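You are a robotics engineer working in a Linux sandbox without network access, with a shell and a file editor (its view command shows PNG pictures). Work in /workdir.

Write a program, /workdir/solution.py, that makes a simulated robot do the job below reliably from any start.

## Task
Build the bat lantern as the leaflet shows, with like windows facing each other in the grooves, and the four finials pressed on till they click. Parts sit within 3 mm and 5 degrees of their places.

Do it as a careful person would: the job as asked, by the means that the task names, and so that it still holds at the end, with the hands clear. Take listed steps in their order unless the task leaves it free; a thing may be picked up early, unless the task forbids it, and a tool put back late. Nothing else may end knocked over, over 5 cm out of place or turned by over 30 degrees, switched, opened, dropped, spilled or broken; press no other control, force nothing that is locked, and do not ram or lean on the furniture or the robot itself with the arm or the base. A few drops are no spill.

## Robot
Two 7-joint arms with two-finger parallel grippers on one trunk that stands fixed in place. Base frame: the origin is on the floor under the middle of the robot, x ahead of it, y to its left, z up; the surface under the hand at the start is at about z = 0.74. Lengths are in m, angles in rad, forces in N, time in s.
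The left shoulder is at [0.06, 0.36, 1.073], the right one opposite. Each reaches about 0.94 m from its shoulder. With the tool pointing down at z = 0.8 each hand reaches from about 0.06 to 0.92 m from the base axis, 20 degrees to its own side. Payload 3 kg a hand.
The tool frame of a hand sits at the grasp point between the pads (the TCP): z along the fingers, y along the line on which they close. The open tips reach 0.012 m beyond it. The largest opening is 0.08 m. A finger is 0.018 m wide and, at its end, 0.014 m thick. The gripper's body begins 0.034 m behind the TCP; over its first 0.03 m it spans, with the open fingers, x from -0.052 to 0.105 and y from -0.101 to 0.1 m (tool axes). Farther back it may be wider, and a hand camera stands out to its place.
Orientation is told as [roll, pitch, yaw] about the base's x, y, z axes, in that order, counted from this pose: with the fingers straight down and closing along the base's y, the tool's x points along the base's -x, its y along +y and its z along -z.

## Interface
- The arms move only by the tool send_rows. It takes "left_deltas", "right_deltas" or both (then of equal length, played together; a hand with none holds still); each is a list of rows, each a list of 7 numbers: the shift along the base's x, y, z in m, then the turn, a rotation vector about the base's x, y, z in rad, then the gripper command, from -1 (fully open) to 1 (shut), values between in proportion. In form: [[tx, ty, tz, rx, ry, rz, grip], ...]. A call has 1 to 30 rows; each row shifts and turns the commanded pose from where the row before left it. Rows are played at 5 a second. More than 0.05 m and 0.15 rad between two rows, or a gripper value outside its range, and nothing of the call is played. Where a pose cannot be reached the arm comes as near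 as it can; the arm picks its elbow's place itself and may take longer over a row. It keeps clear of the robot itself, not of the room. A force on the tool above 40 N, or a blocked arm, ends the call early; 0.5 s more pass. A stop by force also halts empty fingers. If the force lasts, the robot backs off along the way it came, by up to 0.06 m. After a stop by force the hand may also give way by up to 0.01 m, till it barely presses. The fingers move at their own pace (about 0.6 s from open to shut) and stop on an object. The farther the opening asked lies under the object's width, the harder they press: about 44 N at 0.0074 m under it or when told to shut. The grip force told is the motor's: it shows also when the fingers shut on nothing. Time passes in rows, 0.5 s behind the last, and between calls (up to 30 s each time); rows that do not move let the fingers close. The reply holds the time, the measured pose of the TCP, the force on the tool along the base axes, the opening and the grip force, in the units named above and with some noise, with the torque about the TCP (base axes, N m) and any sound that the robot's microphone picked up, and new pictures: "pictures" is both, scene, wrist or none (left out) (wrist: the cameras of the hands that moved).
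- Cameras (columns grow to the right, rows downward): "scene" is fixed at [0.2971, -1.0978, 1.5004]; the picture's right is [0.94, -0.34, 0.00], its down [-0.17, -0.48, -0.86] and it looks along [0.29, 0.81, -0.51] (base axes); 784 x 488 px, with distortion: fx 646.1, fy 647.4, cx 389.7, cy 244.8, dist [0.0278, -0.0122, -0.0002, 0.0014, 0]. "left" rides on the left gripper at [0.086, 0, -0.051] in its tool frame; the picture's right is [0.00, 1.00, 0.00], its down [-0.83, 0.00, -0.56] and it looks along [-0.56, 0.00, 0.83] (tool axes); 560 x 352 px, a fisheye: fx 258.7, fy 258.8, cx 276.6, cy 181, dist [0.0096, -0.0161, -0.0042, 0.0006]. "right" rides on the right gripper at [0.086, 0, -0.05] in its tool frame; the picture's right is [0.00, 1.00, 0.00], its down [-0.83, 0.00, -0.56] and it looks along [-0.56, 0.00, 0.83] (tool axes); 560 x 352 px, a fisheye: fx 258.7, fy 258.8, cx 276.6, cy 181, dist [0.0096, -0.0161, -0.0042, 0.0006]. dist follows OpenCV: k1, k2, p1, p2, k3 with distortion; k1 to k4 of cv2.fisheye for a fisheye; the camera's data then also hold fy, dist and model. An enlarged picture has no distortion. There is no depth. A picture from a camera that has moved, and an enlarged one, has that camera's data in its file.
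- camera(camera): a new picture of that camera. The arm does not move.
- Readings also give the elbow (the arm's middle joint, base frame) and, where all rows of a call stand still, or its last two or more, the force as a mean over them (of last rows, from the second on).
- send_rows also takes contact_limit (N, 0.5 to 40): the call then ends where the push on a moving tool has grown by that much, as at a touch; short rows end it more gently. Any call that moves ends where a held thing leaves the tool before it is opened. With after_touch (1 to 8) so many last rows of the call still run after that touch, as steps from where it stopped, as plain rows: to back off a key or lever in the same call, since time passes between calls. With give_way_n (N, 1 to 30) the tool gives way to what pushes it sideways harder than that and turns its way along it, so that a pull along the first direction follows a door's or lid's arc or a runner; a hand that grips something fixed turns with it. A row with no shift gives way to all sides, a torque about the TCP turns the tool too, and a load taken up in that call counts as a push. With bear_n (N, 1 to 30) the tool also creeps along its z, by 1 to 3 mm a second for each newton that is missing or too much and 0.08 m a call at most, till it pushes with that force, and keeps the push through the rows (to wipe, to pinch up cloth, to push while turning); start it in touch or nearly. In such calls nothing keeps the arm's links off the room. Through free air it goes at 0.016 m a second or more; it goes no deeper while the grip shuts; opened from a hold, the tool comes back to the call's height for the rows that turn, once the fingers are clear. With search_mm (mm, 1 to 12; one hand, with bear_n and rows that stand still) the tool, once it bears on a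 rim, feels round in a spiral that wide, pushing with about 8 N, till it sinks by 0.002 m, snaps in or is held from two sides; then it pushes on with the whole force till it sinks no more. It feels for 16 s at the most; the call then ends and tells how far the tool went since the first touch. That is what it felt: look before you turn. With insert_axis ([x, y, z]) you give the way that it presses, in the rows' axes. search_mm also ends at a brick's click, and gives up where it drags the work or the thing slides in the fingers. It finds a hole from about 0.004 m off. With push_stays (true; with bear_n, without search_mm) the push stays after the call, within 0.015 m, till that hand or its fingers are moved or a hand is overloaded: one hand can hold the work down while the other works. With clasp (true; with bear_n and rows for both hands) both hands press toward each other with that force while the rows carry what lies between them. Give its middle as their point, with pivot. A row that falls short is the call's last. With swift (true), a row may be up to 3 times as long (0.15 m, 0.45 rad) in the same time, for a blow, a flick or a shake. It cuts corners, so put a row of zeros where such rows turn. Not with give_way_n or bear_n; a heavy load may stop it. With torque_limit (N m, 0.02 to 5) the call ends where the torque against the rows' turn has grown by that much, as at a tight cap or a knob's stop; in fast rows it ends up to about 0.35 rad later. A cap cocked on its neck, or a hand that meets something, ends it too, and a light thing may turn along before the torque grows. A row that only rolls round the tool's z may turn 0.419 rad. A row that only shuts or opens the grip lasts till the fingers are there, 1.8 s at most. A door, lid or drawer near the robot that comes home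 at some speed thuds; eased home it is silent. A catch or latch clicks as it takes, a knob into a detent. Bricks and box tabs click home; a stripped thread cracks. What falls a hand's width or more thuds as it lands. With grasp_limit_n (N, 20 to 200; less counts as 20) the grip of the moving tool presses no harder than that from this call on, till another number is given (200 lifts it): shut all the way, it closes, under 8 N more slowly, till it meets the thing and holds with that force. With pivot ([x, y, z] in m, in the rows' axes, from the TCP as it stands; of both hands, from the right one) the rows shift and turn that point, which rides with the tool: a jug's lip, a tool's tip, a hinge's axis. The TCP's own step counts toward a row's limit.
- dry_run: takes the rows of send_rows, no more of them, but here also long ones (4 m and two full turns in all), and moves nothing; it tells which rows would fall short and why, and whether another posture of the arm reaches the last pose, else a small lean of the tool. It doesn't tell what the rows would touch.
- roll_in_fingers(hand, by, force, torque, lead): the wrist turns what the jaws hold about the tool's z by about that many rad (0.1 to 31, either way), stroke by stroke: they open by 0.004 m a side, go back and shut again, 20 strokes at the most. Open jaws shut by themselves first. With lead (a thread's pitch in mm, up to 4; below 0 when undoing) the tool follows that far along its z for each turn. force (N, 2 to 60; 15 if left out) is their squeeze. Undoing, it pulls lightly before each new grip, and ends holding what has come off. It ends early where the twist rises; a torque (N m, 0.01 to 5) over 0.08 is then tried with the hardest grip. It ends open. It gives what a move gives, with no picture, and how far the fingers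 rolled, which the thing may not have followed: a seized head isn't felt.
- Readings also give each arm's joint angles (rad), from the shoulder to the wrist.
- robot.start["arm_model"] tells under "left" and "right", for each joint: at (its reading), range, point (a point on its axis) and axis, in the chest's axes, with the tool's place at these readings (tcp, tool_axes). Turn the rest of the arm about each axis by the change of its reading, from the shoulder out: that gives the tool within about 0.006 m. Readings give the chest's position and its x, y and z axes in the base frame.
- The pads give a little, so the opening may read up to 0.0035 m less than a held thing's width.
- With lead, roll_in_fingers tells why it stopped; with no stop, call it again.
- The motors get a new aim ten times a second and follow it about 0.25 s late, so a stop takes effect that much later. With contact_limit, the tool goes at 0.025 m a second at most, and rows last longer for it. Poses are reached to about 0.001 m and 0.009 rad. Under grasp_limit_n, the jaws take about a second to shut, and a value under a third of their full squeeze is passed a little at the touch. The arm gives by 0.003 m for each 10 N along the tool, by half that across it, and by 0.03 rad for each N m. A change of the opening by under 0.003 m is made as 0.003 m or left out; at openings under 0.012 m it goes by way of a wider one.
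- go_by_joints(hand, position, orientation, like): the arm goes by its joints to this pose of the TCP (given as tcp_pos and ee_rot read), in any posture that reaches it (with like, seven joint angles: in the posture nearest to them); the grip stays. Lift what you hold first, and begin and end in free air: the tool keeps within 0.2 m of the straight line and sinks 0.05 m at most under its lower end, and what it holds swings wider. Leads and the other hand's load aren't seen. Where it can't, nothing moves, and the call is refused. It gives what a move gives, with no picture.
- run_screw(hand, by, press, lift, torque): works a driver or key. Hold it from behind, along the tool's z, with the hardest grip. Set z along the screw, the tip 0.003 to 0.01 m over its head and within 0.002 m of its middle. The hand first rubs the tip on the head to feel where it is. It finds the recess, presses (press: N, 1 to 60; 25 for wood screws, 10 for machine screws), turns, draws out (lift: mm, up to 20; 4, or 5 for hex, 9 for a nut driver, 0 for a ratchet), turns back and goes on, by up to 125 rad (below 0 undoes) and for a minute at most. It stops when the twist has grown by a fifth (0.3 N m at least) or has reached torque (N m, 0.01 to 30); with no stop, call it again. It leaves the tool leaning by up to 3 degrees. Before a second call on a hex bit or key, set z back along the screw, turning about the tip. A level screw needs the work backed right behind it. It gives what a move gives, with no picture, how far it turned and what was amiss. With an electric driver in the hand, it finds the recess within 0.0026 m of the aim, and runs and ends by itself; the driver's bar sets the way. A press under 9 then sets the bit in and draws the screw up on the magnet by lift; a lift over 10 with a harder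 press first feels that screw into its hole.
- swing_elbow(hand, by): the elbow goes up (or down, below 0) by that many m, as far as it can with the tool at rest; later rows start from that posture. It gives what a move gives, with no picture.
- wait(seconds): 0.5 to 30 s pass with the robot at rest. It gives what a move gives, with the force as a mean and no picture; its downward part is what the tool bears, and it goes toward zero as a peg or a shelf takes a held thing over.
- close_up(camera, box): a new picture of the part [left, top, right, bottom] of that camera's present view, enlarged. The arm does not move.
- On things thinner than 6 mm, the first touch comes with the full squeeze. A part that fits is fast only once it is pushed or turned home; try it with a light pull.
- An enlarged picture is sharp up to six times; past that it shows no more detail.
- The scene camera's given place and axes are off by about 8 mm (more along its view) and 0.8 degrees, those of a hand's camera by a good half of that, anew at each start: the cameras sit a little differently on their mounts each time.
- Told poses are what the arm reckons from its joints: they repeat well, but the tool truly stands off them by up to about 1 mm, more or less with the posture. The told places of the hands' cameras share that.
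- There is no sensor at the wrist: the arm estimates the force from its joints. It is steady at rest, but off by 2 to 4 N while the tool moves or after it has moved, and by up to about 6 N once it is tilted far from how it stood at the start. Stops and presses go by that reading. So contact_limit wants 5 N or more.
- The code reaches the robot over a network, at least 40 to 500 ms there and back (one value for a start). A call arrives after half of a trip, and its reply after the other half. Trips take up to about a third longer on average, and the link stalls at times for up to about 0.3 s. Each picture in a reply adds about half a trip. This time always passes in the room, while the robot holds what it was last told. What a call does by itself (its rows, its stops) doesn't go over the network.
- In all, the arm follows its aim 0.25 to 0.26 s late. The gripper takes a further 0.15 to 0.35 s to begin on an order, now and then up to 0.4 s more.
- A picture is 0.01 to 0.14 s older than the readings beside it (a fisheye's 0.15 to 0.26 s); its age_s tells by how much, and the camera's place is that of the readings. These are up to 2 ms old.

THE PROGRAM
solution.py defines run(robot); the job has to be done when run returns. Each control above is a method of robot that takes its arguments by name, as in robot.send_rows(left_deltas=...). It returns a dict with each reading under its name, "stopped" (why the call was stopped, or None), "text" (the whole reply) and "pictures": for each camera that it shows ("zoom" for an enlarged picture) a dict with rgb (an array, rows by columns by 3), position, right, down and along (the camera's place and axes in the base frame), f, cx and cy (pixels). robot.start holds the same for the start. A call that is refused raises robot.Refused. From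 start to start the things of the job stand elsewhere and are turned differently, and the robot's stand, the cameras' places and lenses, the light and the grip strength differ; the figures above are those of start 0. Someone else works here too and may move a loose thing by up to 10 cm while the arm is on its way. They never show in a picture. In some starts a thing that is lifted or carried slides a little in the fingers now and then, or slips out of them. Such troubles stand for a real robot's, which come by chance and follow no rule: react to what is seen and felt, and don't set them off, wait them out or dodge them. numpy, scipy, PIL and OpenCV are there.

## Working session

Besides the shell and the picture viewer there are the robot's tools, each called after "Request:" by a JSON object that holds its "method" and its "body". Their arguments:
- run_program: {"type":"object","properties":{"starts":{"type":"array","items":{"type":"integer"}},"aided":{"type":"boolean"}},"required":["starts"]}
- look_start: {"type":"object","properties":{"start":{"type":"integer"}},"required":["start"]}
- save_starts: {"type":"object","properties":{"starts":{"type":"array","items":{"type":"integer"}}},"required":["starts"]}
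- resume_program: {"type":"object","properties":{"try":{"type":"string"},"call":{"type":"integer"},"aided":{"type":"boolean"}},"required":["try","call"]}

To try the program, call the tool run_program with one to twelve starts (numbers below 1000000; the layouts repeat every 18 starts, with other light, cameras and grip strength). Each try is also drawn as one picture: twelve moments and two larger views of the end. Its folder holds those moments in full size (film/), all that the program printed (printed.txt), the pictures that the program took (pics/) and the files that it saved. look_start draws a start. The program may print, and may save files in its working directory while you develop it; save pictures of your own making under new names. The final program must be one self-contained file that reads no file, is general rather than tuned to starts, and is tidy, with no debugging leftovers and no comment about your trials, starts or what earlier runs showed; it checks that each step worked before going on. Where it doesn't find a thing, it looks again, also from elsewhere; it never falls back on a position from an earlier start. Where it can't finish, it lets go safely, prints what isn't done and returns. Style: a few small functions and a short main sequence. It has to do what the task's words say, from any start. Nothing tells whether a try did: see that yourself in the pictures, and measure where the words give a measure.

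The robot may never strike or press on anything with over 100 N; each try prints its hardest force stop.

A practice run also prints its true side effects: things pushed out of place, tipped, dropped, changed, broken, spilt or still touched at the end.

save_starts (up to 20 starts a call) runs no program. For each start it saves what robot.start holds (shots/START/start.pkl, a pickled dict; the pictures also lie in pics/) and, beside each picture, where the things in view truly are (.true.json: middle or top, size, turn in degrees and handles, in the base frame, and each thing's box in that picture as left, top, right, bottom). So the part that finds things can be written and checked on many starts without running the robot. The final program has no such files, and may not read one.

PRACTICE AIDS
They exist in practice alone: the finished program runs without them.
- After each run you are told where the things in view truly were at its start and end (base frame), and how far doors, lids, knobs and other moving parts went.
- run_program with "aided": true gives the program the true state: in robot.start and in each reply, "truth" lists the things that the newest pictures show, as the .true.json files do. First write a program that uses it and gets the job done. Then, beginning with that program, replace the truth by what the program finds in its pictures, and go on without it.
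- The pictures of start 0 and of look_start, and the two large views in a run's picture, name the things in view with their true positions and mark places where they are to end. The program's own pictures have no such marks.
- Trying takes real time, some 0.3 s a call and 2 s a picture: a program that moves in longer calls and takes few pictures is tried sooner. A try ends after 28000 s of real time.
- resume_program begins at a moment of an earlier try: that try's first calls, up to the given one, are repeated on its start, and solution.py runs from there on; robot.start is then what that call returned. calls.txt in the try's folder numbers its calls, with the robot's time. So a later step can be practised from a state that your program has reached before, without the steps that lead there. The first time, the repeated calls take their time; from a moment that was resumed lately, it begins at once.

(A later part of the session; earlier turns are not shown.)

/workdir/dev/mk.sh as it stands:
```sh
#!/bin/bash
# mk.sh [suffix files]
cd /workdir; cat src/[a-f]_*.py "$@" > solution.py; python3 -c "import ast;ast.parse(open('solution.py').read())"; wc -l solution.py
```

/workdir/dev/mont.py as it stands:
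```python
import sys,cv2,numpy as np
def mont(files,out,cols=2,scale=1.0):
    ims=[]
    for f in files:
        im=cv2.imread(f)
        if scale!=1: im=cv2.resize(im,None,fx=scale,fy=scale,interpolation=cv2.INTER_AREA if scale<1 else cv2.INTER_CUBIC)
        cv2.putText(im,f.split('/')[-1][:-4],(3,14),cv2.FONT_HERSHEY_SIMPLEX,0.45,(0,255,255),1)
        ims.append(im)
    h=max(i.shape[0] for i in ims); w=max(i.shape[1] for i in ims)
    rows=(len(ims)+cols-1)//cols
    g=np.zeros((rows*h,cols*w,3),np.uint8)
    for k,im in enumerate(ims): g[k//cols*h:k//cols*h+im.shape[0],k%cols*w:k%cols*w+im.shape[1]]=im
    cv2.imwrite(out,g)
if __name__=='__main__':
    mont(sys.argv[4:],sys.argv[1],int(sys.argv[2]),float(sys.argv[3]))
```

```bash
cd /workdir/runs/028_start92; python3 /workdir/dev/mont.py /tmp/m.png 2 0.8 f074.jpg f078.jpg f196.jpg f197.jpg;  cd /workdir; grep -v SHORT runs/028_start101/log.txt | grep -E "FINIAL|finial|PRINT|sweep|play" | cut -c1-200 | sed -E 's/moved \[0.0, 0.0, 0.0\] \[0.0, 0.0, 0.0\] //' | awk '/finial #14 try 1 /{f=1} f' | head -70
```

```text
 952.8 advance =========== finial #14 try 1 call 480
 952.8   -> plan_for finial w15 left 13/37>-34/0 seat cost 6.2 goal [697.0, -8.0, 860.0]
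 965.0    nof#189 FINIAL sh 0.49 (0.48/172) moved [1.27, -2.95, -0.72] [-1.6, 0.78, 8.96] at [677.1, 228.1, 742.4] rpy[-5.4, 38.4, 21.0] 
 965.0 PRINT the finial is not where it was seen
 970.2 advance =========== finial #14 try 2 call 486
 970.2 search ['finial']
 973.6    rest1#191 FINIAL sh 0.76 (0.89/164 0.44/249) at [675.4, 225.8, 746.7] rpy[-17.1, 48.1, 16.3] 
 982.5    nof#192 FINIAL sh 0.56 (0.90/164 0.28/184) moved [0.8, 0.19, -1.54] [-0.83, 0.84, -0.09] at [676.2, 226.0, 745.1] rpy[-17.9, 49.2, 15.6] 
 982.5 advance =========== finial #14 try 3 call 499
 982.5   -> plan_for finial w15 left 21/37>-34/-14 seat cost 7.8 goal [697.0, -8.0, 860.0]
 991.2    nof#193 FINIAL sh 0.70 (0.71/162) moved [-1.31, -0.11, 0.77] [-3.23, 8.99, -2.88] at [674.9, 225.9, 745.9] rpy[-19.7, 58.7, 11.2] 
 997.1       play l {'contact_limit': 7} err [0.66, 0.27, 5.19] [0.03, 0.12, -0.09] z 765.0 F [-0.8, 2.2, -0.6] w 0.025 stopped in row 7 touchan
 998.1 PRINT the fingers met something beside the finial
1003.9 advance =========== finial #14 try 4 call 507
1003.9 search ['finial']
1007.7    rest1#195 FINIAL sh 0.73 (0.88/165 0.37/249) at [675.6, 225.9, 745.8] rpy[-14.9, 49.6, 18.3] 
1016.9    nof#196 FINIAL sh 0.66 (0.92/164 0.46/184) moved [1.05, -0.27, -1.94] [-1.59, -0.42, -0.23] at [676.6, 225.6, 743.9] rpy[-17.4, 49.7, 16.1] 
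1016.9 advance =========== finial #14 try 5 call 520
1016.9   -> plan_for finial w15 left 21/37>-34/-15 seat cost 7.8 goal [697.0, -8.0, 860.0]
1025.0    nof#197 FINIAL sh 0.61 (0.63/162) moved [-1.7, 0.12, 1.89] [-3.06, 6.17, -3.26] at [674.9, 225.7, 745.8] rpy[-20.0, 56.4, 10.8] 
1030.7       play l {'contact_limit': 7} err [-0.1, -0.03, 5.38] [-0.03, 0.07, -0.11] z 765.6 F [-1.2, 0.9, -0.7] w 0.025 stopped in row 8 touchan
1031.7 PRINT the fingers met something beside the finial
1037.7 advance =========== finial #14 try 6 call 528
1037.7 search ['finial']
1041.3    rest1#199 FINIAL sh 0.75 (0.89/165 0.39/249) at [675.9, 225.9, 745.7] rpy[-15.6, 49.1, 18.2] 
1049.7    nof#200 FINIAL sh 0.58 (0.85/165 0.33/185) moved [0.66, 0.08, -1.66] [0.52, -0.01, 0.63] at [676.6, 226.0, 744.1] rpy[-14.9, 48.9, 19.3] 
1049.7 advance =========== finial #14 try 7 call 541
1049.7   -> plan_for finial w15 left 23/36>-34/-14 seat cost 7.3 goal [697.0, -8.0, 860.0]
1058.2    nof#201 FINIAL sh 0.64 (0.63/162) moved [-1.44, -0.05, 1.05] [-3.6, 7.76, -3.7] at [675.2, 225.9, 745.1] rpy[-16.9, 57.4, 14.0] 
1064.0       play l {'contact_limit': 7} err [0.65, 0.35, 5.99] [0.2, 0.03, 0.3] z 764.8 F [-1.2, 1.4, -0.4] w 0.025 stopped in row 7 touchan
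1065.0 PRINT the fingers met something beside the finial
1071.0 advance =========== finial #14 try 8 call 549
1071.0 search ['finial']
1074.6    rest1#203 FINIAL sh 0.74 (0.86/164 0.39/249) at [675.5, 225.9, 745.9] rpy[-16.3, 49.7, 17.4] 
1082.8    nof#204 FINIAL sh 0.59 (0.86/164 0.36/182) moved [1.11, -0.06, -2.22] [0.5, -0.42, -1.07] at [676.6, 225.8, 743.7] rpy[-15.8, 49.2, 16.7] 
1082.8 advance =========== finial #14 try 9 call 562
1082.8   -> plan_for finial w15 left 21/36>-34/-14 seat cost 7.5 goal [697.0, -8.0, 860.0]
1090.9    nof#205 FINIAL sh 0.65 (0.64/162) moved [-1.6, -0.12, 1.48] [-3.46, 8.68, -1.65] at [675.0, 225.7, 745.1] rpy[-17.6, 58.4, 13.6] 
1096.2       play l {'contact_limit': 7} err [0.04, -0.08, 6.08] [0.18, 0.26, 0.06] z 764.8 F [-1.9, 0.2, 0.2] w 0.025 stopped in row 6 touchan
1097.2 PRINT the fingers met something beside the finial
1103.2 advance =========== finial #14 try 10 call 570
1103.2 search ['finial']
1106.8    rest1#207 FINIAL sh 0.76 (0.90/164 0.42/249) at [675.6, 226.0, 746.4] rpy[-16.1, 48.8, 17.6] 
1115.2    nof#208 FINIAL sh 0.64 (0.91/164 0.42/181) moved [0.88, -0.19, -1.95] [-0.48, 1.14, -0.05] at [676.4, 225.8, 744.4] rpy[-16.2, 50.1, 17.4] 
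1115.2 advance =========== finial #14 try 11 call 583
1115.2   -> plan_for finial w15 left 22/37>-34/-14 seat cost 7.7 goal [697.0, -8.0, 860.0]
1123.3    nof#209 FINIAL sh 0.71 (0.69/162) moved [-1.73, -0.17, 1.31] [-4.0, 9.16, -3.41] at [674.7, 225.6, 745.7] rpy[-19.0, 60.0, 11.8] 
1129.2       play l {'contact_limit': 7} err [0.53, 0.65, 5.56] [0.05, 0.16, -0.26] z 764.8 F [-0.3, 1.4, -1.3] w 0.025 stopped in row 8 touchan
1130.2 PRINT the fingers met something beside the finial
1136.0 advance =========== finial #14 try 12 call 591
1136.0 search ['finial']
1139.6    rest1#211 FINIAL sh 0.75 (0.83/164 0.50/249) at [675.7, 225.8, 745.9] rpy[-16.6, 49.9, 16.9] 
1148.0    nof#212 FINIAL sh 0.54 (0.84/165 0.26/185) moved [0.45, 0.24, -1.83] [1.6, -0.97, 0.4] at [676.2, 226.0, 744.1] rpy[-14.7, 48.4, 18.7] 
1148.0    nof#213 FINIAL sh 0.89 (0.89/164) moved [-0.41, 0.08, 0.32] [0.26, -0.72, 0.38] at [675.3, 225.9, 746.3] rpy[-16.5, 49.1, 17.3] 
1148.0    nof#214 FINIAL sh 0.59 (0.60/185) moved [1.5, -0.12, 0.89] [-2.54, 0.77, 5.43] at [676.8, 225.7, 747.2] rpy[-19.9, 50.6, 20.2] 
1148.0 advance =========== finial #14 try 13 call 604
1148.0   -> plan_for finial w15 left 62/38>-34/-14 seat cost 8.1 goal [697.0, -8.0, 860.0]
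1157.8    nof#215 FINIAL sh 0.36 (0.34/152) moved [-0.02, -2.14, -0.9] [-0.71, -0.11, -1.4] at [676.5, 225.6, 751.1] rpy[-21.0, 50.8, 17.9] 
1157.8 PRINT the finial is not where it was seen
1162.8 advance =========== finial #14 try 14 call 610
1162.8 search ['finial']
1167.4    rest1#217 FINIAL sh 0.77 (0.89/164 0.48/249) at [675.6, 225.7, 745.9] rpy[-18.2, 51.0, 15.0] 
1175.6    nof#218 FINIAL sh 0.62 (0.88/164 0.38/184) moved [0.82, 0.03, -1.9] [1.3, -1.04, 0.48] at [676.4, 225.8, 744.0] rpy[-16.7, 49.6, 16.7] 
1175.6 advance =========== finial #14 try 15 call 623
1175.6   -> plan_for finial w15 left 21/37>-34/-15 seat cost 7.8 goal [697.0, -8.0, 860.0]
1183.6    nof#219 FINIAL sh 0.63 (0.61/162) moved [-1.12, 0.15, 0.9] [-2.09, 5.97, -2.23] at [675.3, 225.9, 744.9] rpy[-17.4, 55.9, 13.8] 
1190.1       play l {'contact_limit': 7} err [0.15, -0.25, 6.12] [0.09, 0.17, 0.23] z 765.1 F [0.1, 0.9, -2.6] w 0.025 stopped in row 6 touchan
1191.1 PRINT the fingers met something beside the finial
1197.1 advance =========== finial #14 try 16 call 632
1197.1 search ['finial']
```

View /tmp/m.png

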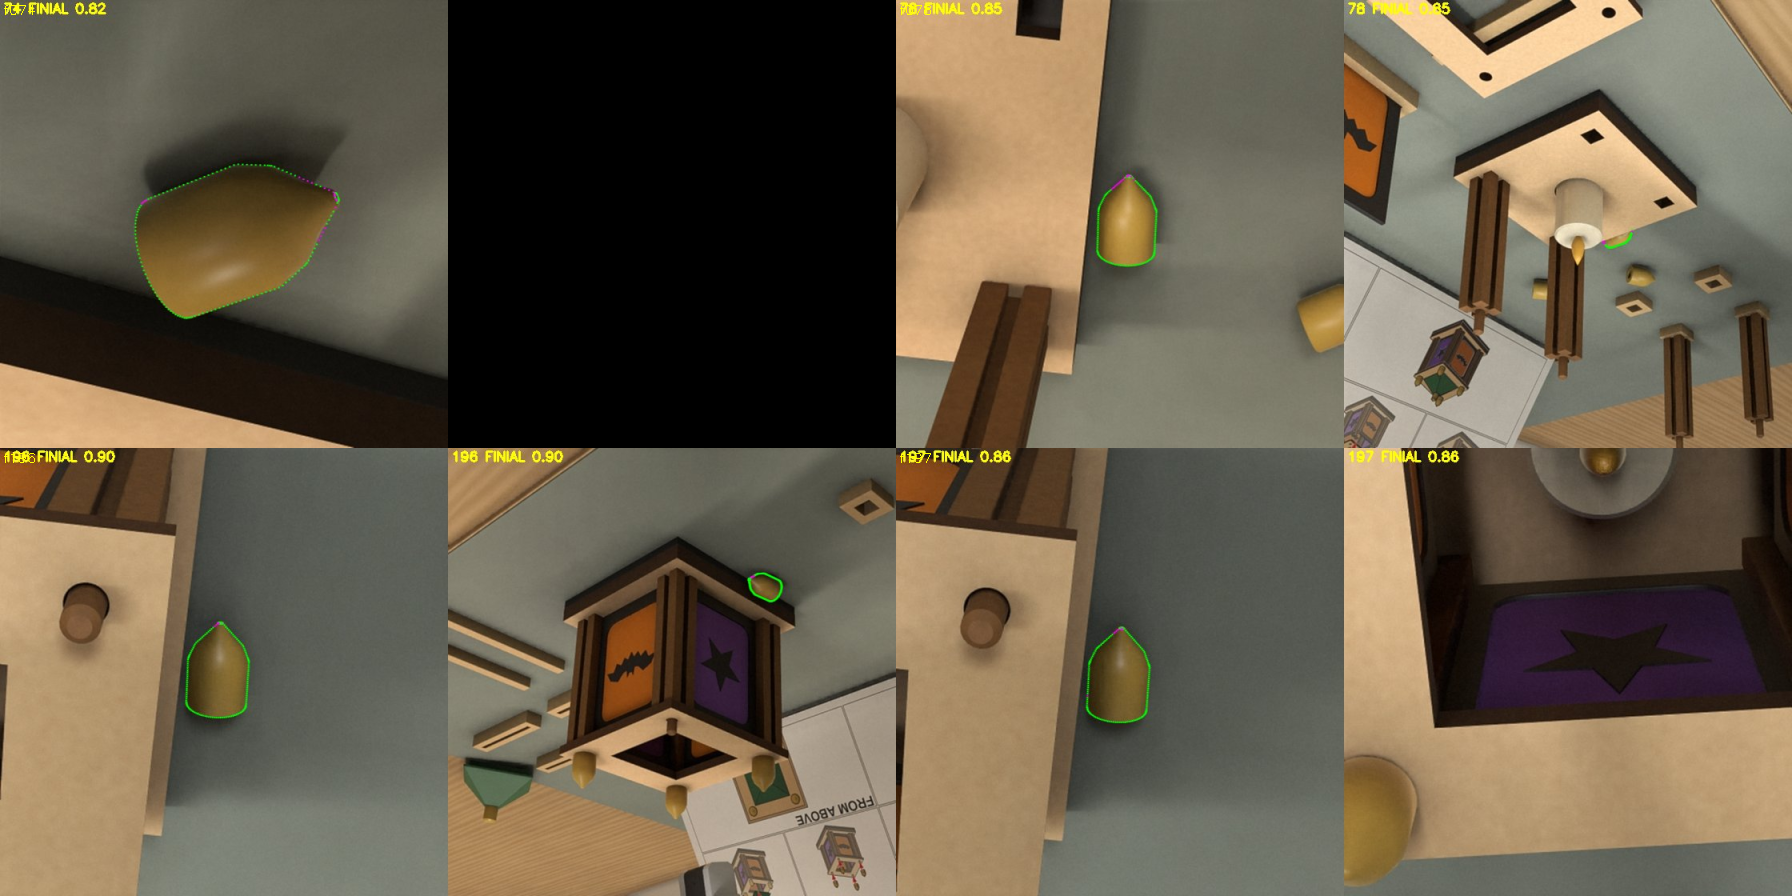

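```bash
cd /workdir; for s in 91 94 95 97 98 100 101 102; do echo "== $s"; grep -v SHORT runs/028_start$s/log.txt | grep -E "FINIAL|finial|PRINT|sweep" | sed -E 's/moved \[0.0, 0.0, 0.0\] \[0.0, 0.0, 0.0\] //; s/=========== //; s/FINIAL //' > /tmp/l.txt; awk '/advance/{exit} /rest/' /tmp/l.txt | cut -c1-130; grep -B2 -A5 -m2 "PRINT the fin" /tmp/l.txt | grep -v -E "search|advance" | sed -E 's/moved \[[^]]*\] \[[^]]*\] //' | cut -c1-130; done
```

```text
== 91
  89.3    rest13#42 sh 0.81 (0.86/164 0.64/247) at [514.1, -87.2, 748.1] rpy[-68.4, 87.6, 146.6] 
  89.3    rest13#44 sh 0.79 (0.76/259 0.92/190) at [767.0, -126.9, 754.5] rpy[-65.6, 87.6, -29.3] 
 104.1    rest13#46 sh 0.84 (0.94/172 0.57/168) at [655.6, 226.9, 754.1] rpy[-28.2, 87.2, -171.5] 
 104.1    rest13#48 sh 0.95 (0.95/146 0.91/27) at [698.5, 249.3, 753.8] rpy[-72.5, 85.1, -128.9] 
 104.1   -> plan_for finial w23 right -85/2>59/0 aside cost 25.4 goal [458.0, 0.0, 748.0]
 124.5    nof#49 sh 0.58 (0.59/245) at [514.5, -85.5, 748.8] rpy[-76.3, 85.6, 138.1] 
 133.3 PRINT the fingers met something beside the finial
 144.8    rest1#51 sh 0.76 (0.84/165 0.59/246) at [513.8, -87.4, 747.7] rpy[-51.1, 84.3, 161.9] 
 154.5    nof#52 sh 0.69 (0.77/164 0.64/164) at [514.9, -86.9, 746.1] rpy[-91.4, 87.7, 124.0] 
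 154.5   -> plan_for finial w23 right 95/-2>-120/0 aside cost 25.6 goal [458.0, 0.0, 748.0]
 161.2    nof#53 sh 0.82 (0.83/164) at [515.3, -87.3, 748.0] rpy[-70.8, 85.2, 145.3] 
 168.9 PRINT the fingers met something beside the finial
 181.2    rest1#55 sh 0.81 (0.89/165 0.65/246) at [513.8, -87.1, 747.9] rpy[-77.1, 85.2, 136.8] 
 191.2    nof#56 sh 0.84 (0.73/164 0.91/164) at [514.6, -87.0, 747.1] rpy[-62.5, 87.5, 152.7] 
== 94
  78.8    rest13#44 sh 0.81 (0.78/245 0.84/182) at [536.6, -23.2, 753.5] rpy[70.7, 87.7, -140.5] 
  78.8    rest13#46 sh 0.89 (0.90/266 0.74/94) at [804.9, 37.8, 753.5] rpy[-29.6, 88.3, 25.8] 
  78.8    rest13#48 sh 0.73 (0.82/106 0.49/160) at [705.1, 238.5, 747.9] rpy[7.3, 74.0, -102.6] 
  92.6    rest13#50 sh 0.72 (0.67/168 0.79/185) at [694.7, 314.2, 746.7] rpy[-179.1, 74.8, 43.9] 
 901.7   -> plan_for finial w15 left -108/29>-90/-30 aside cost 11.6 goal [469.0, 122.0, 742.0]
 910.4    nof#219 sh 0.25 (0.24/146) at [707.7, 237.1, 748.7] rpy[7.6, 73.2, -97.7] 
 910.4 PRINT the finial is not where it was seen
 922.4    rest1#221 sh 0.84 (0.89/157 0.69/182) at [702.5, 238.2, 751.6] rpy[-25.0, 81.5, -103.2] 
 930.1    nof#222 sh 0.80 (0.93/192 0.70/249) at [701.9, 238.4, 753.2] rpy[-57.5, 85.1, -133.1] 
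--
1002.0   -> plan_for finial w15 left -137/15>0/0 aside cost 24.3 goal [458.0, -1.0, 747.0]
1013.3    nof#235 sh 0.57 (0.57/256) at [694.8, 311.1, 750.4] rpy[-167.7, 79.1, 36.4] 
1021.6 PRINT the fingers met something beside the finial
1033.9    rest1#237 sh 0.75 (0.87/166 0.45/182) at [695.4, 310.2, 744.7] rpy[-67.0, 80.3, 132.7] 
1042.6    nof#238 sh 0.86 (0.82/166 0.87/146) at [694.8, 310.0, 746.0] rpy[-69.2, 81.4, 130.5] 
== 95
 136.8    rest13#42 sh 0.84 (0.88/172 0.73/172) at [671.0, 368.9, 751.5] rpy[45.6, 84.7, -53.0] 
 136.8    rest13#44 sh 0.86 (0.84/190 0.81/161) at [594.0, 275.2, 752.7] rpy[46.2, 85.9, 16.1] 
 136.8    rest13#46 sh 0.85 (0.84/89 0.89/171) at [805.1, 177.4, 753.3] rpy[-11.9, 87.9, -150.9] 
 153.6    rest13#48 sh 0.81 (0.84/116 0.69/113) at [801.9, 264.5, 753.9] rpy[-174.1, 70.7, 30.7] 
 608.0   -> plan_for finial w15 left -94/45>-90/-29 aside cost 13.6 goal [506.0, 140.0, 742.0]
 621.6    nof#135 sh 0.65 (0.64/188) at [672.5, 377.8, 753.7] rpy[56.0, 84.7, -33.9] 
 621.6 PRINT the finial has moved
 627.7   -> plan_for finial w15 left -85/45>-90/-29 aside cost 16.6 goal [506.0, 140.0, 742.0]
 631.4    nof#136 sh 0.62 (0.62/188) at [672.6, 378.4, 753.9] rpy[34.3, 82.7, -55.5] 
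 640.5 PRINT the finial is not between the fingers
 652.6    rest1#138 sh 0.55 (0.51/146 0.54/169) at [673.7, 377.7, 755.5] rpy[119.4, 83.8, 28.9] 
 652.6    rest13#140 sh 0.88 (0.96/190 0.66/175) at [656.5, 283.5, 751.5] rpy[-61.7, 82.5, 177.3] 
 666.6    nof#141 sh 0.79 (0.90/161 0.74/245) at [656.1, 283.9, 752.3] rpy[-77.5, 83.5, 162.9] 
== 97
  98.0    rest13#42 sh 0.82 (0.82/250 0.92/30) at [734.1, 74.2, 752.7] rpy[60.2, 86.6, 149.1] 
 111.1    rest13#44 sh 0.83 (0.80/168 0.84/67) at [697.9, 269.5, 752.6] rpy[75.3, 88.2, -120.9] 
 111.1    rest13#46 sh 0.89 (0.89/164 -) at [762.3, 319.9, 752.4] rpy[-59.1, 86.4, -137.5] 
 111.1    rest13#48 sh 0.80 (0.84/175 0.55/44) at [670.1, 321.1, 742.8] rpy[-18.0, 7.7, -9.1] 
 947.0   -> plan_for finial w15 left -96/-19>-27/0 seat cost 4.2 goal [614.0, 29.0, 860.0]
 961.6    nof#175 sh 0.29 (0.30/168) at [670.2, 321.0, 743.2] rpy[-17.5, 6.7, -11.2] 
 961.6 PRINT the finial is not where it was seen
 973.9    rest1#177 sh 0.57 (0.54/168 0.70/190) at [671.5, 319.3, 742.3] rpy[-24.6, 9.4, 7.0] 
 973.9    rest13#179 sh 0.75 (0.71/246 0.80/242) at [664.8, 315.9, 752.0] rpy[-24.2, 87.0, 22.4] 
 990.6    nof#180 sh 0.68 (0.57/246 0.83/164) at [664.9, 316.0, 752.5] rpy[-46.5, 87.4, -0.2] 
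== 98
  99.5    rest13#44 sh 0.83 (0.82/182 0.92/81) at [648.9, 159.4, 752.9] rpy[-0.5, 87.8, -98.3] 
  99.5    rest13#46 sh 0.85 (0.86/165 0.79/252) at [535.3, -39.7, 752.8] rpy[23.0, 88.0, -95.5] 
 111.9    rest13#48 sh 0.87 (0.96/157 0.59/169) at [529.4, 314.3, 752.6] rpy[68.1, 85.5, 24.4] 
 130.1    rest13#50 sh 0.88 (0.96/165 0.66/162) at [777.7, 286.7, 752.9] rpy[-63.5, 84.5, 175.2] 
 711.8   -> plan_for finial w15 right 32/-1>33/0 seat cost 4.4 goal [668.0, 68.0, 860.0]
 725.6    nof#161 sh 0.07 (0.07/192) at [440.4, 102.2, 739.8] rpy[1.1, -0.7, -86.2] 
 725.6 PRINT the finial is not where it was seen
 734.2    rest1#163 sh 0.19 (0.09/162 0.47/185) at [439.4, 93.6, 754.0] rpy[5.4, 1.1, -83.0] 
 734.2    rest13#165 sh 0.86 (0.87/171 0.73/182) at [449.7, 49.8, 738.6] rpy[0.3, -0.8, -6.0] 
 746.0    nof#166 sh 0.83 (0.82/173 0.83/172) at [449.0, 50.2, 740.1] rpy[0.5, -0.5, -7.0] 
--
 901.6    nof#189 sh 0.36 (0.34/145 0.41/48) at [431.1, 20.6, 777.5] rpy[124.0, -88.8, 55.2] 
 912.5    nof#190 sh 0.41 (0.40/191) at [435.5, 12.2, 747.3] rpy[91.2, -89.7, 71.5] 
 912.5 PRINT the finial did not stay where it was put
 921.9    rest1#192 sh 0.43 (0.46/245 0.31/160) at [434.3, 16.3, 748.2] rpy[82.0, -88.3, 79.6] 
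 921.9    rest13#194 sh 0.83 (0.80/193 0.75/235) at [440.6, 6.0, 746.7] rpy[-45.0, 88.2, 24.4] 
 933.3    nof#195 sh 0.81 (0.78/193 0.83/165) at [440.8, 6.0, 746.3] rpy[-39.2, 88.0, 30.2] 
== 100
  76.5    rest13#42 sh 0.89 (0.89/141 0.84/169) at [586.6, -85.4, 753.4] rpy[-56.8, 86.8, 77.2] 
  76.5    rest13#44 sh 0.80 (0.79/247 0.84/168) at [674.5, 71.3, 753.2] rpy[62.4, 87.5, -174.4] 
  88.9    rest13#46 sh 0.87 (0.95/158 0.65/185) at [512.3, 188.3, 747.9] rpy[-128.6, 87.9, 91.1] 
  88.9    rest13#48 sh 0.83 (0.84/227 -) at [755.3, 178.7, 755.5] rpy[-9.9, 89.1, 46.9] 
 601.1   -> plan_for finial w15 left -34/1>-31/0 seat cost 4.5 goal [697.0, -68.0, 860.0]
 616.3    nof#143 sh 0.21 (0.21/185) at [468.2, -108.5, 740.3] rpy[0.2, -1.2, 86.0] 
 616.3 PRINT the finial is not where it was seen
 625.5    rest1#145 sh 0.21 (0.19/173 0.27/192) at [467.6, -108.7, 739.6] rpy[-0.1, -1.9, 89.6] 
 625.5    rest13#147 sh 0.86 (0.76/133 0.85/113) at [515.0, 192.6, 746.3] rpy[163.6, 67.1, 32.6] 
 625.5    rest84#149 sh 0.83 (0.83/115 0.74/90) at [517.9, 186.9, 751.9] rpy[118.7, 2.3, -84.0] 
== 101
  77.9    rest13#42 sh 0.80 (0.78/182 0.82/171) at [843.9, -7.7, 753.8] rpy[72.1, 86.2, -89.3] 
  77.9    rest13#44 sh 0.81 (0.83/182 0.75/146) at [779.1, 33.8, 753.6] rpy[-71.9, 83.6, 159.0] 
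  90.7    rest13#46 sh 0.81 (0.89/168 0.56/108) at [832.3, 295.8, 752.5] rpy[-46.0, 85.2, -140.4] 
  90.7    rest13#48 sh 0.81 (0.88/172 0.66/192) at [675.8, 231.0, 743.1] rpy[-3.7, 37.2, 13.1] 
  90.7   -> plan_for finial w15 right -159/30>0/29 aside cost 26.2 goal [525.0, -124.0, 748.0]
 112.8    nof#49 sh 0.65 (0.65/248) at [845.6, -8.4, 754.2] rpy[68.9, 87.1, -93.8] 
 132.4 PRINT the finial slipped out of the fingers
 141.0    rest1#51 sh 0.31 (0.24/164 0.41/176) at [628.4, -100.8, 781.0] rpy[12.3, 60.3, 75.6] 
 141.0    rest13#53 sh 0.93 (0.93/172 0.92/174) at [634.4, -46.5, 746.8] rpy[0.3, -1.4, -2.5] 
 151.0    nof#54 sh 0.67 (0.67/174 0.67/162) at [634.7, -46.8, 745.8] rpy[2.7, -1.8, -5.0] 
--
 684.0    nof#153 sh 0.90 (0.91/136 0.87/47) at [770.1, -95.8, 896.8] rpy[0.2, -3.1, -34.5] 
 702.7    nof#157 sh 0.53 (0.45/171 0.65/145) at [769.7, -93.9, 860.4] rpy[-1.1, -0.2, -4.9] 
 702.7 PRINT the finial did not stay where it was put
 712.4    rest1#159 sh 0.70 (0.66/167 0.81/165) at [768.6, -94.4, 862.1] rpy[-1.9, 3.9, -3.5] 
 722.0    nof#160 sh 0.82 (0.87/168 0.75/179) at [770.5, -94.2, 861.2] rpy[0.0, 1.0, -6.0] 
== 102
  77.9    rest13#42 sh 0.84 (0.85/259 0.83/169) at [723.0, 62.7, 753.0] rpy[-59.3, 86.9, -18.6] 
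  77.9    rest13#44 sh 0.81 (0.82/261 0.75/245) at [761.7, 23.2, 752.9] rpy[-68.5, 85.4, -30.9] 
  77.9    rest13#46 sh 0.85 (0.89/167 0.71/89) at [808.8, 99.0, 752.9] rpy[-83.0, 84.8, 141.4] 
  93.1    rest13#48 sh 0.82 (0.89/172 0.59/170) at [647.2, 286.0, 751.8] rpy[-5.9, 86.5, -141.0] 
 862.8   -> plan_for finial w15 right 26/0>30/0 seat cost 4.3 goal [632.0, 28.0, 860.0]
 876.4    nof#183 sh 0.07 (0.08/192) at [480.1, 149.3, 739.7] rpy[0.3, -0.1, -94.7] 
 876.4 PRINT the finial is not where it was seen
 884.8    rest1#185 sh 0.15 (0.12/162 0.23/168) at [480.5, 152.1, 738.9] rpy[2.0, 0.2, -89.4] 
 884.8    rest13#187 sh 0.82 (0.82/162 0.77/168) at [386.6, 175.4, 741.1] rpy[2.0, -1.8, -7.6] 
 897.5    nof#188 sh 0.91 (0.93/173 0.90/173) at [386.5, 174.9, 739.3] rpy[0.6, -0.6, -9.6] 
```

```bash
cd /workdir; ls -t dev | head -40; cat dev/st.py; cat dev/p1.py; grep -l "fits.pkl" dev/*.py; ls runs/028_start96 | grep -v "^f[0-9]"; ls shots | tr '\n' ' '
```

```text
old
resume.py
logx.py
sl2.sh
sl.sh
fa.sh
drop.py
fl.py
st.py
c1.py
p3.py
p1.py
t11.py
t10.py
ed.py
p2.py
vis.py
mk.sh
t9.py
t8.py
t7.py
t6.py
t5.py
e8.py
t4.py
M0.pkl
t3.py
t2.py
t1.py
e7.py
e6.py
e5.py
e4.py
e3.py
e2.py
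mont.py
e1.py
lib0.py
exec(open('/workdir/dev/p1.py').read().split("if __name__")[0])
def states(run):
    f=open(f'/workdir/runs/{run}/states.pkl','rb')
    while True:
        try: yield pickle.load(f)
        except EOFError: return
def bench_at(run,call):
    st=next(s for s in states(run) if s['call']==call); b=Bench.__new__(Bench); b.arms=[]; b.parts=lantern_parts()
    for d in st['arms']:
        a=Arm.__new__(Arm); vars(a).update(d,robot=None,part=None); a.lens['rgb']=np.zeros(a.lens['rgb'],np.uint8); b.arms.append(a)
    for q,d in zip(b.parts,st['parts']): vars(q).update(d)
    b.base,b.board,b.working=b.parts[0],st['board'],[b.arms[i] for i in st['working']]
    return b
exec(open('/workdir/dev/vis.py').read())
class Fake: pass
def truth_of(s):
    seen=[]
    for c in ('scene','left','right'):
        j=json.load(open(f'/workdir/shots/{s}/pics/000_{c}.true.json')); j=j if isinstance(j,list) else j.get('things',j)
        for t in j:
            if not any(norm(np.subtract(t['centre'],u['centre']))<0.003 for u in seen): seen.append(t)
    return seen
def bench_of(s,rand=None):
    r=Fake(); r.start=pickle.load(open(f'/workdir/shots/{s}/start.pkl','rb')); b=Bench(r); T=truth_of(s)
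    t=[t for t in T if t['name']=='lantern base'][0]
    b.board=pose([*t['centre'][:2],0.746],Z*(t['yaw']+90)*DEG); b.base.place=b.board; b.base.seated=True
    for p in b.parts:
        if p.holder is not None: p.place=b.board@p.holder
    for n,k in (('pillar candle','candle'),('finial','finial'),('lantern roof','roof')):
        for t,p in zip([t for t in T if t['name']==n],[p for p in b.parts if p.kind.name==k]):
            R=spin(Z,t['yaw']-90 if rand is None else rand.uniform(0,360))@LYING if t['tilt']>45 else spin(Z,t['yaw'])
            P=pose([*t['centre'][:2],0])@R@pose(-p.shape.middle); p.place=raised(P,b.floor(P[:3,3])-lowest([(p.shape,P)]))
    return b
def desc(part,pl):
    tool=grasp(part.place@pl.turn,part.shape,pl.grip); put=pl.goal@inv(part.place@pl.turn)@tool
    f=lambda t: '%d/%d'%(np.arctan2(-t[1,0],-t[0,0])/DEG,np.copysign(tilt(t),t[2,0]))
    return f"{part.kind.name[:3]}{'E' if pl.grip.width>.06 else ''}:{pl.arm.side[0]}{f(tool)}>{f(put)}{'' if pl.seats else '*'}({pl.cost:.1f})"
if __name__=='__main__':
  for s in map(int,sys.argv[1:]):
    b=bench_of(s); out=[]; t0=time.time()
    for p in b.parts:
        if p.place is None: p.seated=True; out.append('-'+p.kind.name[:3])
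    while (pd:=next_part(b))[0] and pd[0].tries<4:
        p,due=pd
        p.tries+=1; pl=plan_for(b,p,due,b.things(p))
        if pl is None: out.append('NONE:'+p.kind.name+str(np.round((inv(b.board)@p.place)[:2,3]*1000))); 
        elif pl.seats: out.append(desc(p,pl) if pl.cost>5 else p.kind.name[0]); p.place=b.seat_of(p); p.seated=True
        else:
            out.append(desc(p,pl)); g=pl.goal; rest = pose(g[:3, 3], np.cross(g[:3, 2], Z) * (tilt(g) < 30)) @ pose(-g[:3, 3]) @ g
            p.place=raised(rest,b.floor(rest[:3,3])-lowest([(p.shape,rest)]))
        if pl is None and p.tries>=2: p.seated=True; p.place=None
    print(s,round(time.time()-t0,1),' '.join(out))
dev/fl.py
dev/logx.py
calls.txt
film
film.png
fits.pkl
log.txt
pics
printed.txt
solution.py
states.pkl
0 1 10 11 12 13 14 15 16 17 2 3 4 5 6 7 8 9 
```

```bash
cd /workdir; cat dev/fl.py; cat dev/vis.py; cat dev/resume.py; cat dev/ed.py; ls runs/028_start96/pics | head -5; ls runs/028_start96/pics | wc -l
```

```text
exec(open('/workdir/dev/vis.py').read())
SH={k:v for k,v in globals().items() if isinstance(v,Shape)}
def fits_of(run):
    f=open(f'/workdir/runs/{run}/fits.pkl','rb'); out=[]
    while True:
        try: out.append(pickle.load(f))
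        except EOFError: return out
_idx={}
def views_of(run,e):
    if run not in _idx:
        _idx[run]=[]
        for j in glob.glob(f'/workdir/runs/{run}/pics/*.json'):
            if 'true' in j: continue
            d=json.load(open(j)); d=d.get('camera',d)
            if 'position' in d: _idx[run].append((np.r_[np.array(d['position'])*1e4,d['cx'],d['cy']],j[:-5]+'.png'))
    out=[]
    for v in e['views']:
        k=np.r_[np.array(v['key'][0])*1e4,v['key'][1:]]; d,p=min((norm(a-k),p) for a,p in _idx[run])
        if d>2: return None
        w=View(loadpic(p)); w.camera=v['camera']; w.screens=[(SH[n],P) for n,P in v['screens']]; out.append(w)
    return out
def others_of(e): return [(SH[n],P) for n,P in e['others']]
TN=dict(CANDLE='pillar candle', POST='grooved post', BAT='bat window', STAR='star window', FRAME='top frame', FINIAL='finial', ROOF='lantern roof',BASE='lantern base')
def truth(e):
    c=moved(e['place'],SH[e['shape']].middle); ts=[t for t in e['truth'] if t['name']==TN[e['shape']]]
    return min(ts,key=lambda t:norm(t['centre']-c)) if ts else None
import sys,pickle,glob,json,time
src=''.join(open(f).read() for f in sorted(glob.glob('/workdir/src/[a-f]_*.py')))
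exec(src)
def loadpic(path):
    j=json.load(open(path[:-4]+'.json')); j=j.get('camera',j)
    j={k:(np.array(v) if isinstance(v,list) else v) for k,v in j.items()}
    j['rgb']=cv2.imread(path)[:,:,::-1].copy(); return j
def draw(view,items,scale=1,others=()):
    im=cv2.resize(np.ascontiguousarray(view.lens['rgb'][:,:,::-1]),None,fx=scale,fy=scale,interpolation=cv2.INTER_CUBIC)
    for k,(shape,place) in enumerate(items):
        px,ac,_,_=outline(view,shape,place,[it for j,it in enumerate(items) if j!=k]+list(others),np.eye(4))
        if not len(px): continue
        off,s=edge_offsets(view,px,ac,2)
        for p,o,ss in zip(px,off,s):
            c=(0,255,0) if abs(o)<1.2 and ss>0.5 else (255,0,255)
            cv2.circle(im,tuple(np.round(((p+0.5)*scale-0.5)*16).astype(int)),8,c,-1,cv2.LINE_AA,4)
    return im
def grid(ims,out,cols=3):
    h=max(i.shape[0] for i in ims); w=max(i.shape[1] for i in ims); rows=(len(ims)+cols-1)//cols
    g=np.zeros((rows*h,cols*w,3),np.uint8)
    for k,im in enumerate(ims): g[k//cols*h:k//cols*h+im.shape[0],k%cols*w:k%cols*w+im.shape[1]]=im
    cv2.imwrite(out,g)
def show(T): return np.round(T[:3,3]*1000,2).tolist(),np.round(Rotation.from_matrix(T[:3,:3]).as_euler('xyz',degrees=True),2).tolist()
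def calib(s,h):
    d=pickle.load(open(f'/workdir/runs/007_start{s}/data.pkl','rb'))
    t=[t for t in d['truth'] if t['name']=='lantern base'][0]
    G=pose(np.array(t['centre'])-[0,0,0.008],Z*(t['yaw']+90)*DEG)
    views=[View(e['pic']) for e in d['log'] if e['tag']=='cal' and e['hand']==h]
    top=rectangle(56,56,16)*MM
    obs=[v.pixels(moved(fit(BASE,G,[v],(5,5,4,0.6,0.6,1.5))[0],top)) for v in views]
    def res(x):
        B=nudged(G,pose(G[:3,3]),np.r_[x[:3],0,0,x[3]]); M=pose(x[4:7],x[7:])
        return np.concatenate([(v.pixels(moved(B,top),v.told@M)-o).ravel() for v,o in zip(views,obs)]+[x[4:7]/0.004*0.5,x[7:]/0.008*0.5])
    r=least_squares(res,np.zeros(10),x_scale=1e-3)
    return pose(r.x[4:7],r.x[7:]),r
from scipy.spatial import cKDTree
def refine(build,p0,sig,items,iters=3):
    """items: list of (guess pose,[views],spread,others)"""
    p=np.array(p0,float); poses=[it[0] for it in items]
    for itn in range(iters):
        sh=build(*p); meas=[]
        for k,(G,vs,sp,oth) in enumerate(items):
            poses[k],sc=fit(sh,poses[k],vs,sp if itn==0 else np.minimum(sp,1),oth)
            for v in vs:
                px,ac,_,_=outline(v,sh,poses[k],oth,np.eye(4)); off,su=edge_offsets(v,px,ac,(8,5,3)[min(itn,2)])
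                m=su>0.5; meas.append((k,v,(px+off[:,None]*ac)[m],ac[m]))
        def res(x):
            sh=build(*x[:len(p)]); out=[(x[:len(p)]-p0)/sig*3]
            for k,v,pts,ac0 in meas:
                d=x[len(p)+6*k:len(p)+6*k+6]; P=nudged(poses[k],pose(poses[k][:3,3]),d*np.repeat([MM,DEG],3))
                px,ac,_,_=outline(v,sh,P,items[k][3],np.eye(4))
                f=lambda px,ac: np.c_[px,15*(ac[:,0]**2-ac[:,1]**2),30*ac[:,0]*ac[:,1]]
                _,i=cKDTree(f(px,ac)).query(f(pts,ac0)); a=ac[i]*np.sign((ac[i]*ac0).sum(1))[:,None]
                out.append(((pts-px[i])*a).sum(1))
            out+= [x[len(p)+6*k:len(p)+6*k+6]/np.array(it[2]) for k,it in enumerate(items)]
            return np.concatenate(out)
        x=np.r_[p,np.zeros(6*len(items))]
        for _ in range(2):
            r=res(x); J=np.stack([(res(x+0.05*e)-r)/0.05 for e in np.eye(len(x))],1)
            w=1/(1+(r/1.5)**2); w[:len(p)]=1; w[abs(J).max(1)>60]=0
            x=x-np.linalg.solve(J.T*w@J+1e-6*np.eye(len(x)),J.T*w@r)
        p=x[:len(p)]
        for k in range(len(items)): poses[k]=nudged(poses[k],pose(poses[k][:3,3]),x[len(p)+6*k:len(p)+6*k+6]*np.repeat([MM,DEG],3))
        print(np.round(p,2),'med',np.round(np.median(abs(r)),2))
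    return p,poses
# resume.py run:call ... -> writes solution.py that goes on from whichever of those states matches robot.start
import sys,pickle,base64,subprocess
sts=[]
for a in sys.argv[1:]:
    if ':' not in a: continue
    run,call=a.split(':'); f=open(f'/workdir/runs/{run}/states.pkl','rb')
    while True:
        st=pickle.load(f)
        if st['call']==int(call): break
    sts.append(st)
open('/tmp/res.py','w').write(f'''
import base64
_STS = pickle.loads(base64.b64decode({base64.b64encode(pickle.dumps(sts))!r}))
def _init(self, robot):
    s = robot.start
    if 'left_joint angles' in s: _ST = min(_STS, key=lambda t: sum(norm(a['joints'] - s[a['side'] + '_joint angles']) for a in t['arms']))
    else:
        at_ = np.array(next(iter(s['pictures'].values()))['position']); _ST = min(_STS, key=lambda t: min(norm((a['tool'] @ a['eye'])[:3, 3] - at_) for a in t['arms']))
    _S['calls'] = _ST['call']
    self.robot, self.arms, self.parts = robot, [], lantern_parts()
    for d in _ST['arms']:
        a = Arm.__new__(Arm); vars(a).update(d, robot=robot, part=None); a.lens['rgb'] = np.zeros(a.lens['rgb'], np.uint8); self.arms.append(a)
    for q, d in zip(self.parts, _ST['parts']): vars(q).update(d)
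    self.base, self.board, self.working = self.parts[0], _ST['board'], [self.arms[i] for i in _ST['working']]
Bench.__init__ = _init
''')
subprocess.run(['/workdir/dev/mk.sh','dev/logx.py','/tmp/res.py']+[a for a in sys.argv[1:] if ':' not in a])
def sub(f,a,b):
    f='/workdir/src/'+f if '/' not in f else f
    s=open(f).read(); assert s.count(a)==1,(f,a,s.count(a)); open(f,'w').write(s.replace(a,b))
def between(f,a,b,new):
    f='/workdir/src/'+f if '/' not in f else f
    s=open(f).read(); assert s.count(a)==1,(f,a,s.count(a)); i=s.index(a); j=s.index(b,i+1) if b else len(s); open(f,'w').write(s[:i]+new+s[j:])
000_left.json
000_left.png
000_right.json
000_right.png
000_scene.json
568
```

Request:
{"method": "save_starts", "body": {"starts": [91,92,94,95,96,97,98,99,100,101,102,111]}}

```text
shots/91: start.pkl, pics/000_scene.true.json, pics/000_right.true.json, pics/000_left.true.json
shots/92: start.pkl, pics/000_scene.true.json, pics/000_right.true.json, pics/000_left.true.json
shots/94: start.pkl, pics/000_scene.true.json, pics/000_right.true.json, pics/000_left.true.json
shots/95: start.pkl, pics/000_scene.true.json, pics/000_right.true.json, pics/000_left.true.json
shots/96: start.pkl, pics/000_scene.true.json, pics/000_right.true.json, pics/000_left.true.json
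shots/97: start.pkl, pics/000_scene.true.json, pics/000_right.true.json, pics/000_left.true.json
shots/98: start.pkl, pics/000_scene.true.json, pics/000_right.true.json, pics/000_left.true.json
shots/99: start.pkl, pics/000_scene.true.json, pics/000_right.true.json, pics/000_left.true.json
shots/100: start.pkl, pics/000_scene.true.json, pics/000_right.true.json, pics/000_left.true.json
shots/101: start.pkl, pics/000_scene.true.json, pics/000_right.true.json, pics/000_left.true.json
shots/102: start.pkl, pics/000_scene.true.json, pics/000_right.true.json, pics/000_left.true.json
shots/111: start.pkl, pics/000_scene.true.json, pics/000_right.true.json, pics/000_left.true.json
```

Request:
{"method": "save_starts", "body": {"starts": [68,69,70,71,72,73,74,75,76,77,78,79]}}

```text
shots/68: start.pkl, pics/000_scene.true.json, pics/000_right.true.json, pics/000_left.true.json
shots/69: start.pkl, pics/000_scene.true.json, pics/000_right.true.json, pics/000_left.true.json
shots/70: start.pkl, pics/000_scene.true.json, pics/000_right.true.json, pics/000_left.true.json
shots/71: start.pkl, pics/000_scene.true.json, pics/000_right.true.json, pics/000_left.true.json
shots/72: start.pkl, pics/000_scene.true.json, pics/000_right.true.json, pics/000_left.true.json
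shots/73: start.pkl, pics/000_scene.true.json, pics/000_right.true.json, pics/000_left.true.json
shots/74: start.pkl, pics/000_scene.true.json, pics/000_right.true.json, pics/000_left.true.json
shots/75: start.pkl, pics/000_scene.true.json, pics/000_right.true.json, pics/000_left.true.json
shots/76: start.pkl, pics/000_scene.true.json, pics/000_right.true.json, pics/000_left.true.json
shots/77: start.pkl, pics/000_scene.true.json, pics/000_right.true.json, pics/000_left.true.json
shots/78: start.pkl, pics/000_scene.true.json, pics/000_right.true.json, pics/000_left.true.json
shots/79: start.pkl, pics/000_scene.true.json, pics/000_right.true.json, pics/000_left.true.json
```

Request:
{"method": "save_starts", "body": {"starts": [80,81,82,83,84,85,86,87,88,89,90,93]}}

```text
shots/80: start.pkl, pics/000_scene.true.json, pics/000_right.true.json, pics/000_left.true.json
shots/81: start.pkl, pics/000_scene.true.json, pics/000_right.true.json, pics/000_left.true.json
shots/82: start.pkl, pics/000_scene.true.json, pics/000_right.true.json, pics/000_left.true.json
shots/83: start.pkl, pics/000_scene.true.json, pics/000_right.true.json, pics/000_left.true.json
shots/84: start.pkl, pics/000_scene.true.json, pics/000_right.true.json, pics/000_left.true.json
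shots/85: start.pkl, pics/000_scene.true.json, pics/000_right.true.json, pics/000_left.true.json
shots/86: start.pkl, pics/000_scene.true.json, pics/000_right.true.json, pics/000_left.true.json
shots/87: start.pkl, pics/000_scene.true.json, pics/000_right.true.json, pics/000_left.true.json
shots/88: start.pkl, pics/000_scene.true.json, pics/000_right.true.json, pics/000_left.true.json
shots/89: start.pkl, pics/000_scene.true.json, pics/000_right.true.json, pics/000_left.true.json
shots/90: start.pkl, pics/000_scene.true.json, pics/000_right.true.json, pics/000_left.true.json
shots/93: start.pkl, pics/000_scene.true.json, pics/000_right.true.json, pics/000_left.true.json
```

```bash
cd /workdir; cat src/a_geo.py | sed -n 1,178p
```

```text
"""Builds the bat lantern: candle, posts, windows, top frame, finials, roof.

Every part is found by fitting its shape to the edges in the hand cameras' pictures. Grasps are
planned against what was found, and each part is aimed by sight, felt home and then looked at.
Poses are 4 x 4 matrices in the base frame; shapes are written in mm.
"""
from collections import namedtuple
from contextlib import suppress
from copy import copy
from functools import cache
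from itertools import chain, islice, product, takewhile

import cv2
import numpy as np
from numpy.linalg import inv, norm
from scipy.optimize import least_squares
from scipy.spatial import ConvexHull, KDTree
from scipy.spatial.transform import Rotation

MM, DEG = 0.001, np.pi / 180
X, Y, Z = np.eye(3)
RANDOM = np.random.default_rng(1)
TABLE_MIDDLE = np.array([0.66, 0, 0.746])


# ---------------------------------------------------------------- geometry

def pose(shift=(0, 0, 0), turn=(0, 0, 0)):
    """The rigid motion that turns by a rotation vector and then shifts."""
    motion = np.eye(4)
    motion[:3, :3] = cv2.Rodrigues(np.array(turn, float))[0]
    motion[:3, 3] = shift
    return motion


def spin(axis, degrees):
    return pose(turn=axis * degrees * DEG)


def at(x, y, z, yaw=0):
    return pose(np.array([x, y, z]) * MM, Z * yaw * DEG)


def raised(place, height):
    return pose(Z * height) @ place


def tilt(place):
    """Degrees between a pose's z axis and the vertical, up or down."""
    return np.arccos(np.minimum(abs(place[..., 2, 2]), 1)) / DEG


def yaw_of(place):
    return np.arctan2(place[1, 0], place[0, 0]) / DEG


def moved(motion, points):
    return np.asarray(points) @ motion[:3, :3].T + motion[:3, 3]


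def step_between(start, goal):
    """Shift and rotation vector, along the base axes, that lead from one pose to another."""
    turn = Rotation.from_matrix(goal[:3, :3] @ start[:3, :3].T).as_rotvec()
    return np.r_[goal[:3, 3] - start[:3, 3], turn]


def unit(vectors):
    return vectors / np.maximum(norm(vectors, axis=-1, keepdims=True), 1e-12)


def rectangle(half_x, half_y, z, x=0, y=0):
    return np.array([(x + i * half_x, y + j * half_y, z) for i, j in zip((1, -1, -1, 1, 1), (1, 1, -1, -1, 1))])


def circle(radius, z, x=0, y=0):
    angles = np.arange(0, 361, 15) * DEG
    return np.c_[x + radius * np.cos(angles), y + radius * np.sin(angles), np.full(25, z)]


def block(half_x, half_y, low, high, x=0, y=0):
    return np.r_[rectangle(half_x, half_y, low, x, y), rectangle(half_x, half_y, high, x, y)]


def lathed(*profile):
    return np.concatenate([circle(radius, z) for z, radius in profile])


def hull_edges(hull):
    """Each edge of a convex body as its two ends and the normals of its two faces."""
    for face, (triangle, neighbours) in enumerate(zip(hull.simplices, hull.neighbors)):
        for corner, other in zip(triangle, neighbours):
            normals = hull.equations[[face, other], :3]
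            if other > face and normals[0] @ normals[1] < 0.9999:
                yield (*hull.points[triangle[triangle != corner]], *normals)


class Shape:
    """A rigid thing made of convex bodies, with lines (points, normal) marked on their faces."""

    def __init__(self, bodies, marks=(), spacing=1.2):
        hulls = [ConvexHull(body * MM) for body in bodies]
        self.bodies = [np.unique(hull.equations.round(6), axis=0) for hull in hulls]
        edges = [edge for hull in hulls for edge in hull_edges(hull)]
        edges += [(a * MM, b * MM, normal, normal)
                  for outline, normal in marks for a, b in zip(outline, outline[1:])]
        edges = np.array(edges)
        self.corners = np.unique(edges[:, :2].reshape(-1, 3).round(6), axis=0)
        counts = np.ceil(norm(edges[:, 1] - edges[:, 0], axis=1) / (spacing * MM)).astype(int)
        shares = np.concatenate([(np.arange(count) + 0.5) / count for count in counts])
        edges = np.repeat(edges, counts, axis=0)
        self.points = edges[:, 0] + shares[:, None] * (edges[:, 1] - edges[:, 0])
        self.tangents, self.normals = unit(edges[:, 1] - edges[:, 0]), edges[:, 2:]
        bend = (edges[:, 2] * edges[:, 3]).sum(1)
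        self.drawn = (bend < 0.7) | (bend > 0.9999)
        cells = np.round(self.points / (4 * MM))
        self.cloud = np.r_[self.corners, self.points[np.unique(cells, axis=0, return_index=True)[1]]]
        self.middle = (self.corners.min(0) + self.corners.max(0)) / 2
        self.half = self.corners.max(0) - self.middle
        self.radius = norm(self.corners - self.middle, axis=1).max()

    def distance(self, points):
        """How far points lie outside the shape, never overrated; below zero inside."""
        return np.min([(points @ body[:, :3].T + body[:, 3]).max(1) for body in self.bodies], axis=0)

    def hides(self, points, eye, margin=-0.2 * MM):
        """Which of the points the shape, grown by the margin, hides from an eye."""
        hidden = np.zeros(len(points), bool)
        for body in self.bodies:
            height = points @ body[:, :3].T + body[:, 3] - margin
            climb = (eye - points) @ body[:, :3].T
            crossing = -height / np.where(abs(climb) < 1e-12, 1e-12, climb)
            enters = np.where(climb < 0, crossing, 0).max(1).clip(0)
            leaves = np.where(climb >= 0, crossing, 1).min(1).clip(None, 1)
            hidden |= enters < leaves
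        return hidden


def joined(things):
    """One shape, to be seen in pictures, that is made of several (shape, pose)."""
    whole = copy(things[0][0])
    whole.bodies = [body @ inv(place) for shape, place in things for body in shape.bodies]
    whole.points = np.concatenate([moved(place, shape.points) for shape, place in things])
    whole.tangents = np.concatenate([shape.tangents @ place[:3, :3].T for shape, place in things])
    whole.normals = np.concatenate([shape.normals @ place[:3, :3].T for shape, place in things])
    whole.drawn = np.concatenate([shape.drawn for shape, _ in things])
    whole.radius = norm(whole.points - whole.middle, axis=1).max()
    return whole


def gap(solids, things, least=0.03):
    """The least distance between two lists of (shape, pose), up to a limit."""
    for (solid, here), (thing, there) in product(solids, things):
        relative = inv(there) @ here
        if norm(moved(relative, solid.middle) - thing.middle) < solid.radius + thing.radius + least:
            for shape, points in ((thing, moved(relative, solid.cloud)), (solid, moved(inv(relative), thing.cloud))):
                near = (abs(points - shape.middle) < shape.half + least).all(1)
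                least = shape.distance(points[near]).min(initial=least) if near.any() else least
    return least


def lowest(solids):
    return min(moved(place, shape.corners)[:, 2].min() for shape, place in solids)


def resting(shape, attitude, spot):
    """The pose in which a shape, turned like the attitude, rests on the floor with its middle over a spot."""
    place = pose(spot - moved(attitude, shape.middle)) @ attitude
    return raised(place, spot[2] - lowest([(shape, place)]))


def offsets(shape, here, there):
    """How a shape's corners in one pose lie off the nearest of its corners in another."""
    corners, targets = moved(here, shape.corners), moved(there, shape.corners)
    return corners - targets[KDTree(targets).query(corners)[1]]


def apart(shape, here, there):
    return norm(offsets(shape, here, there), axis=1).max()
```

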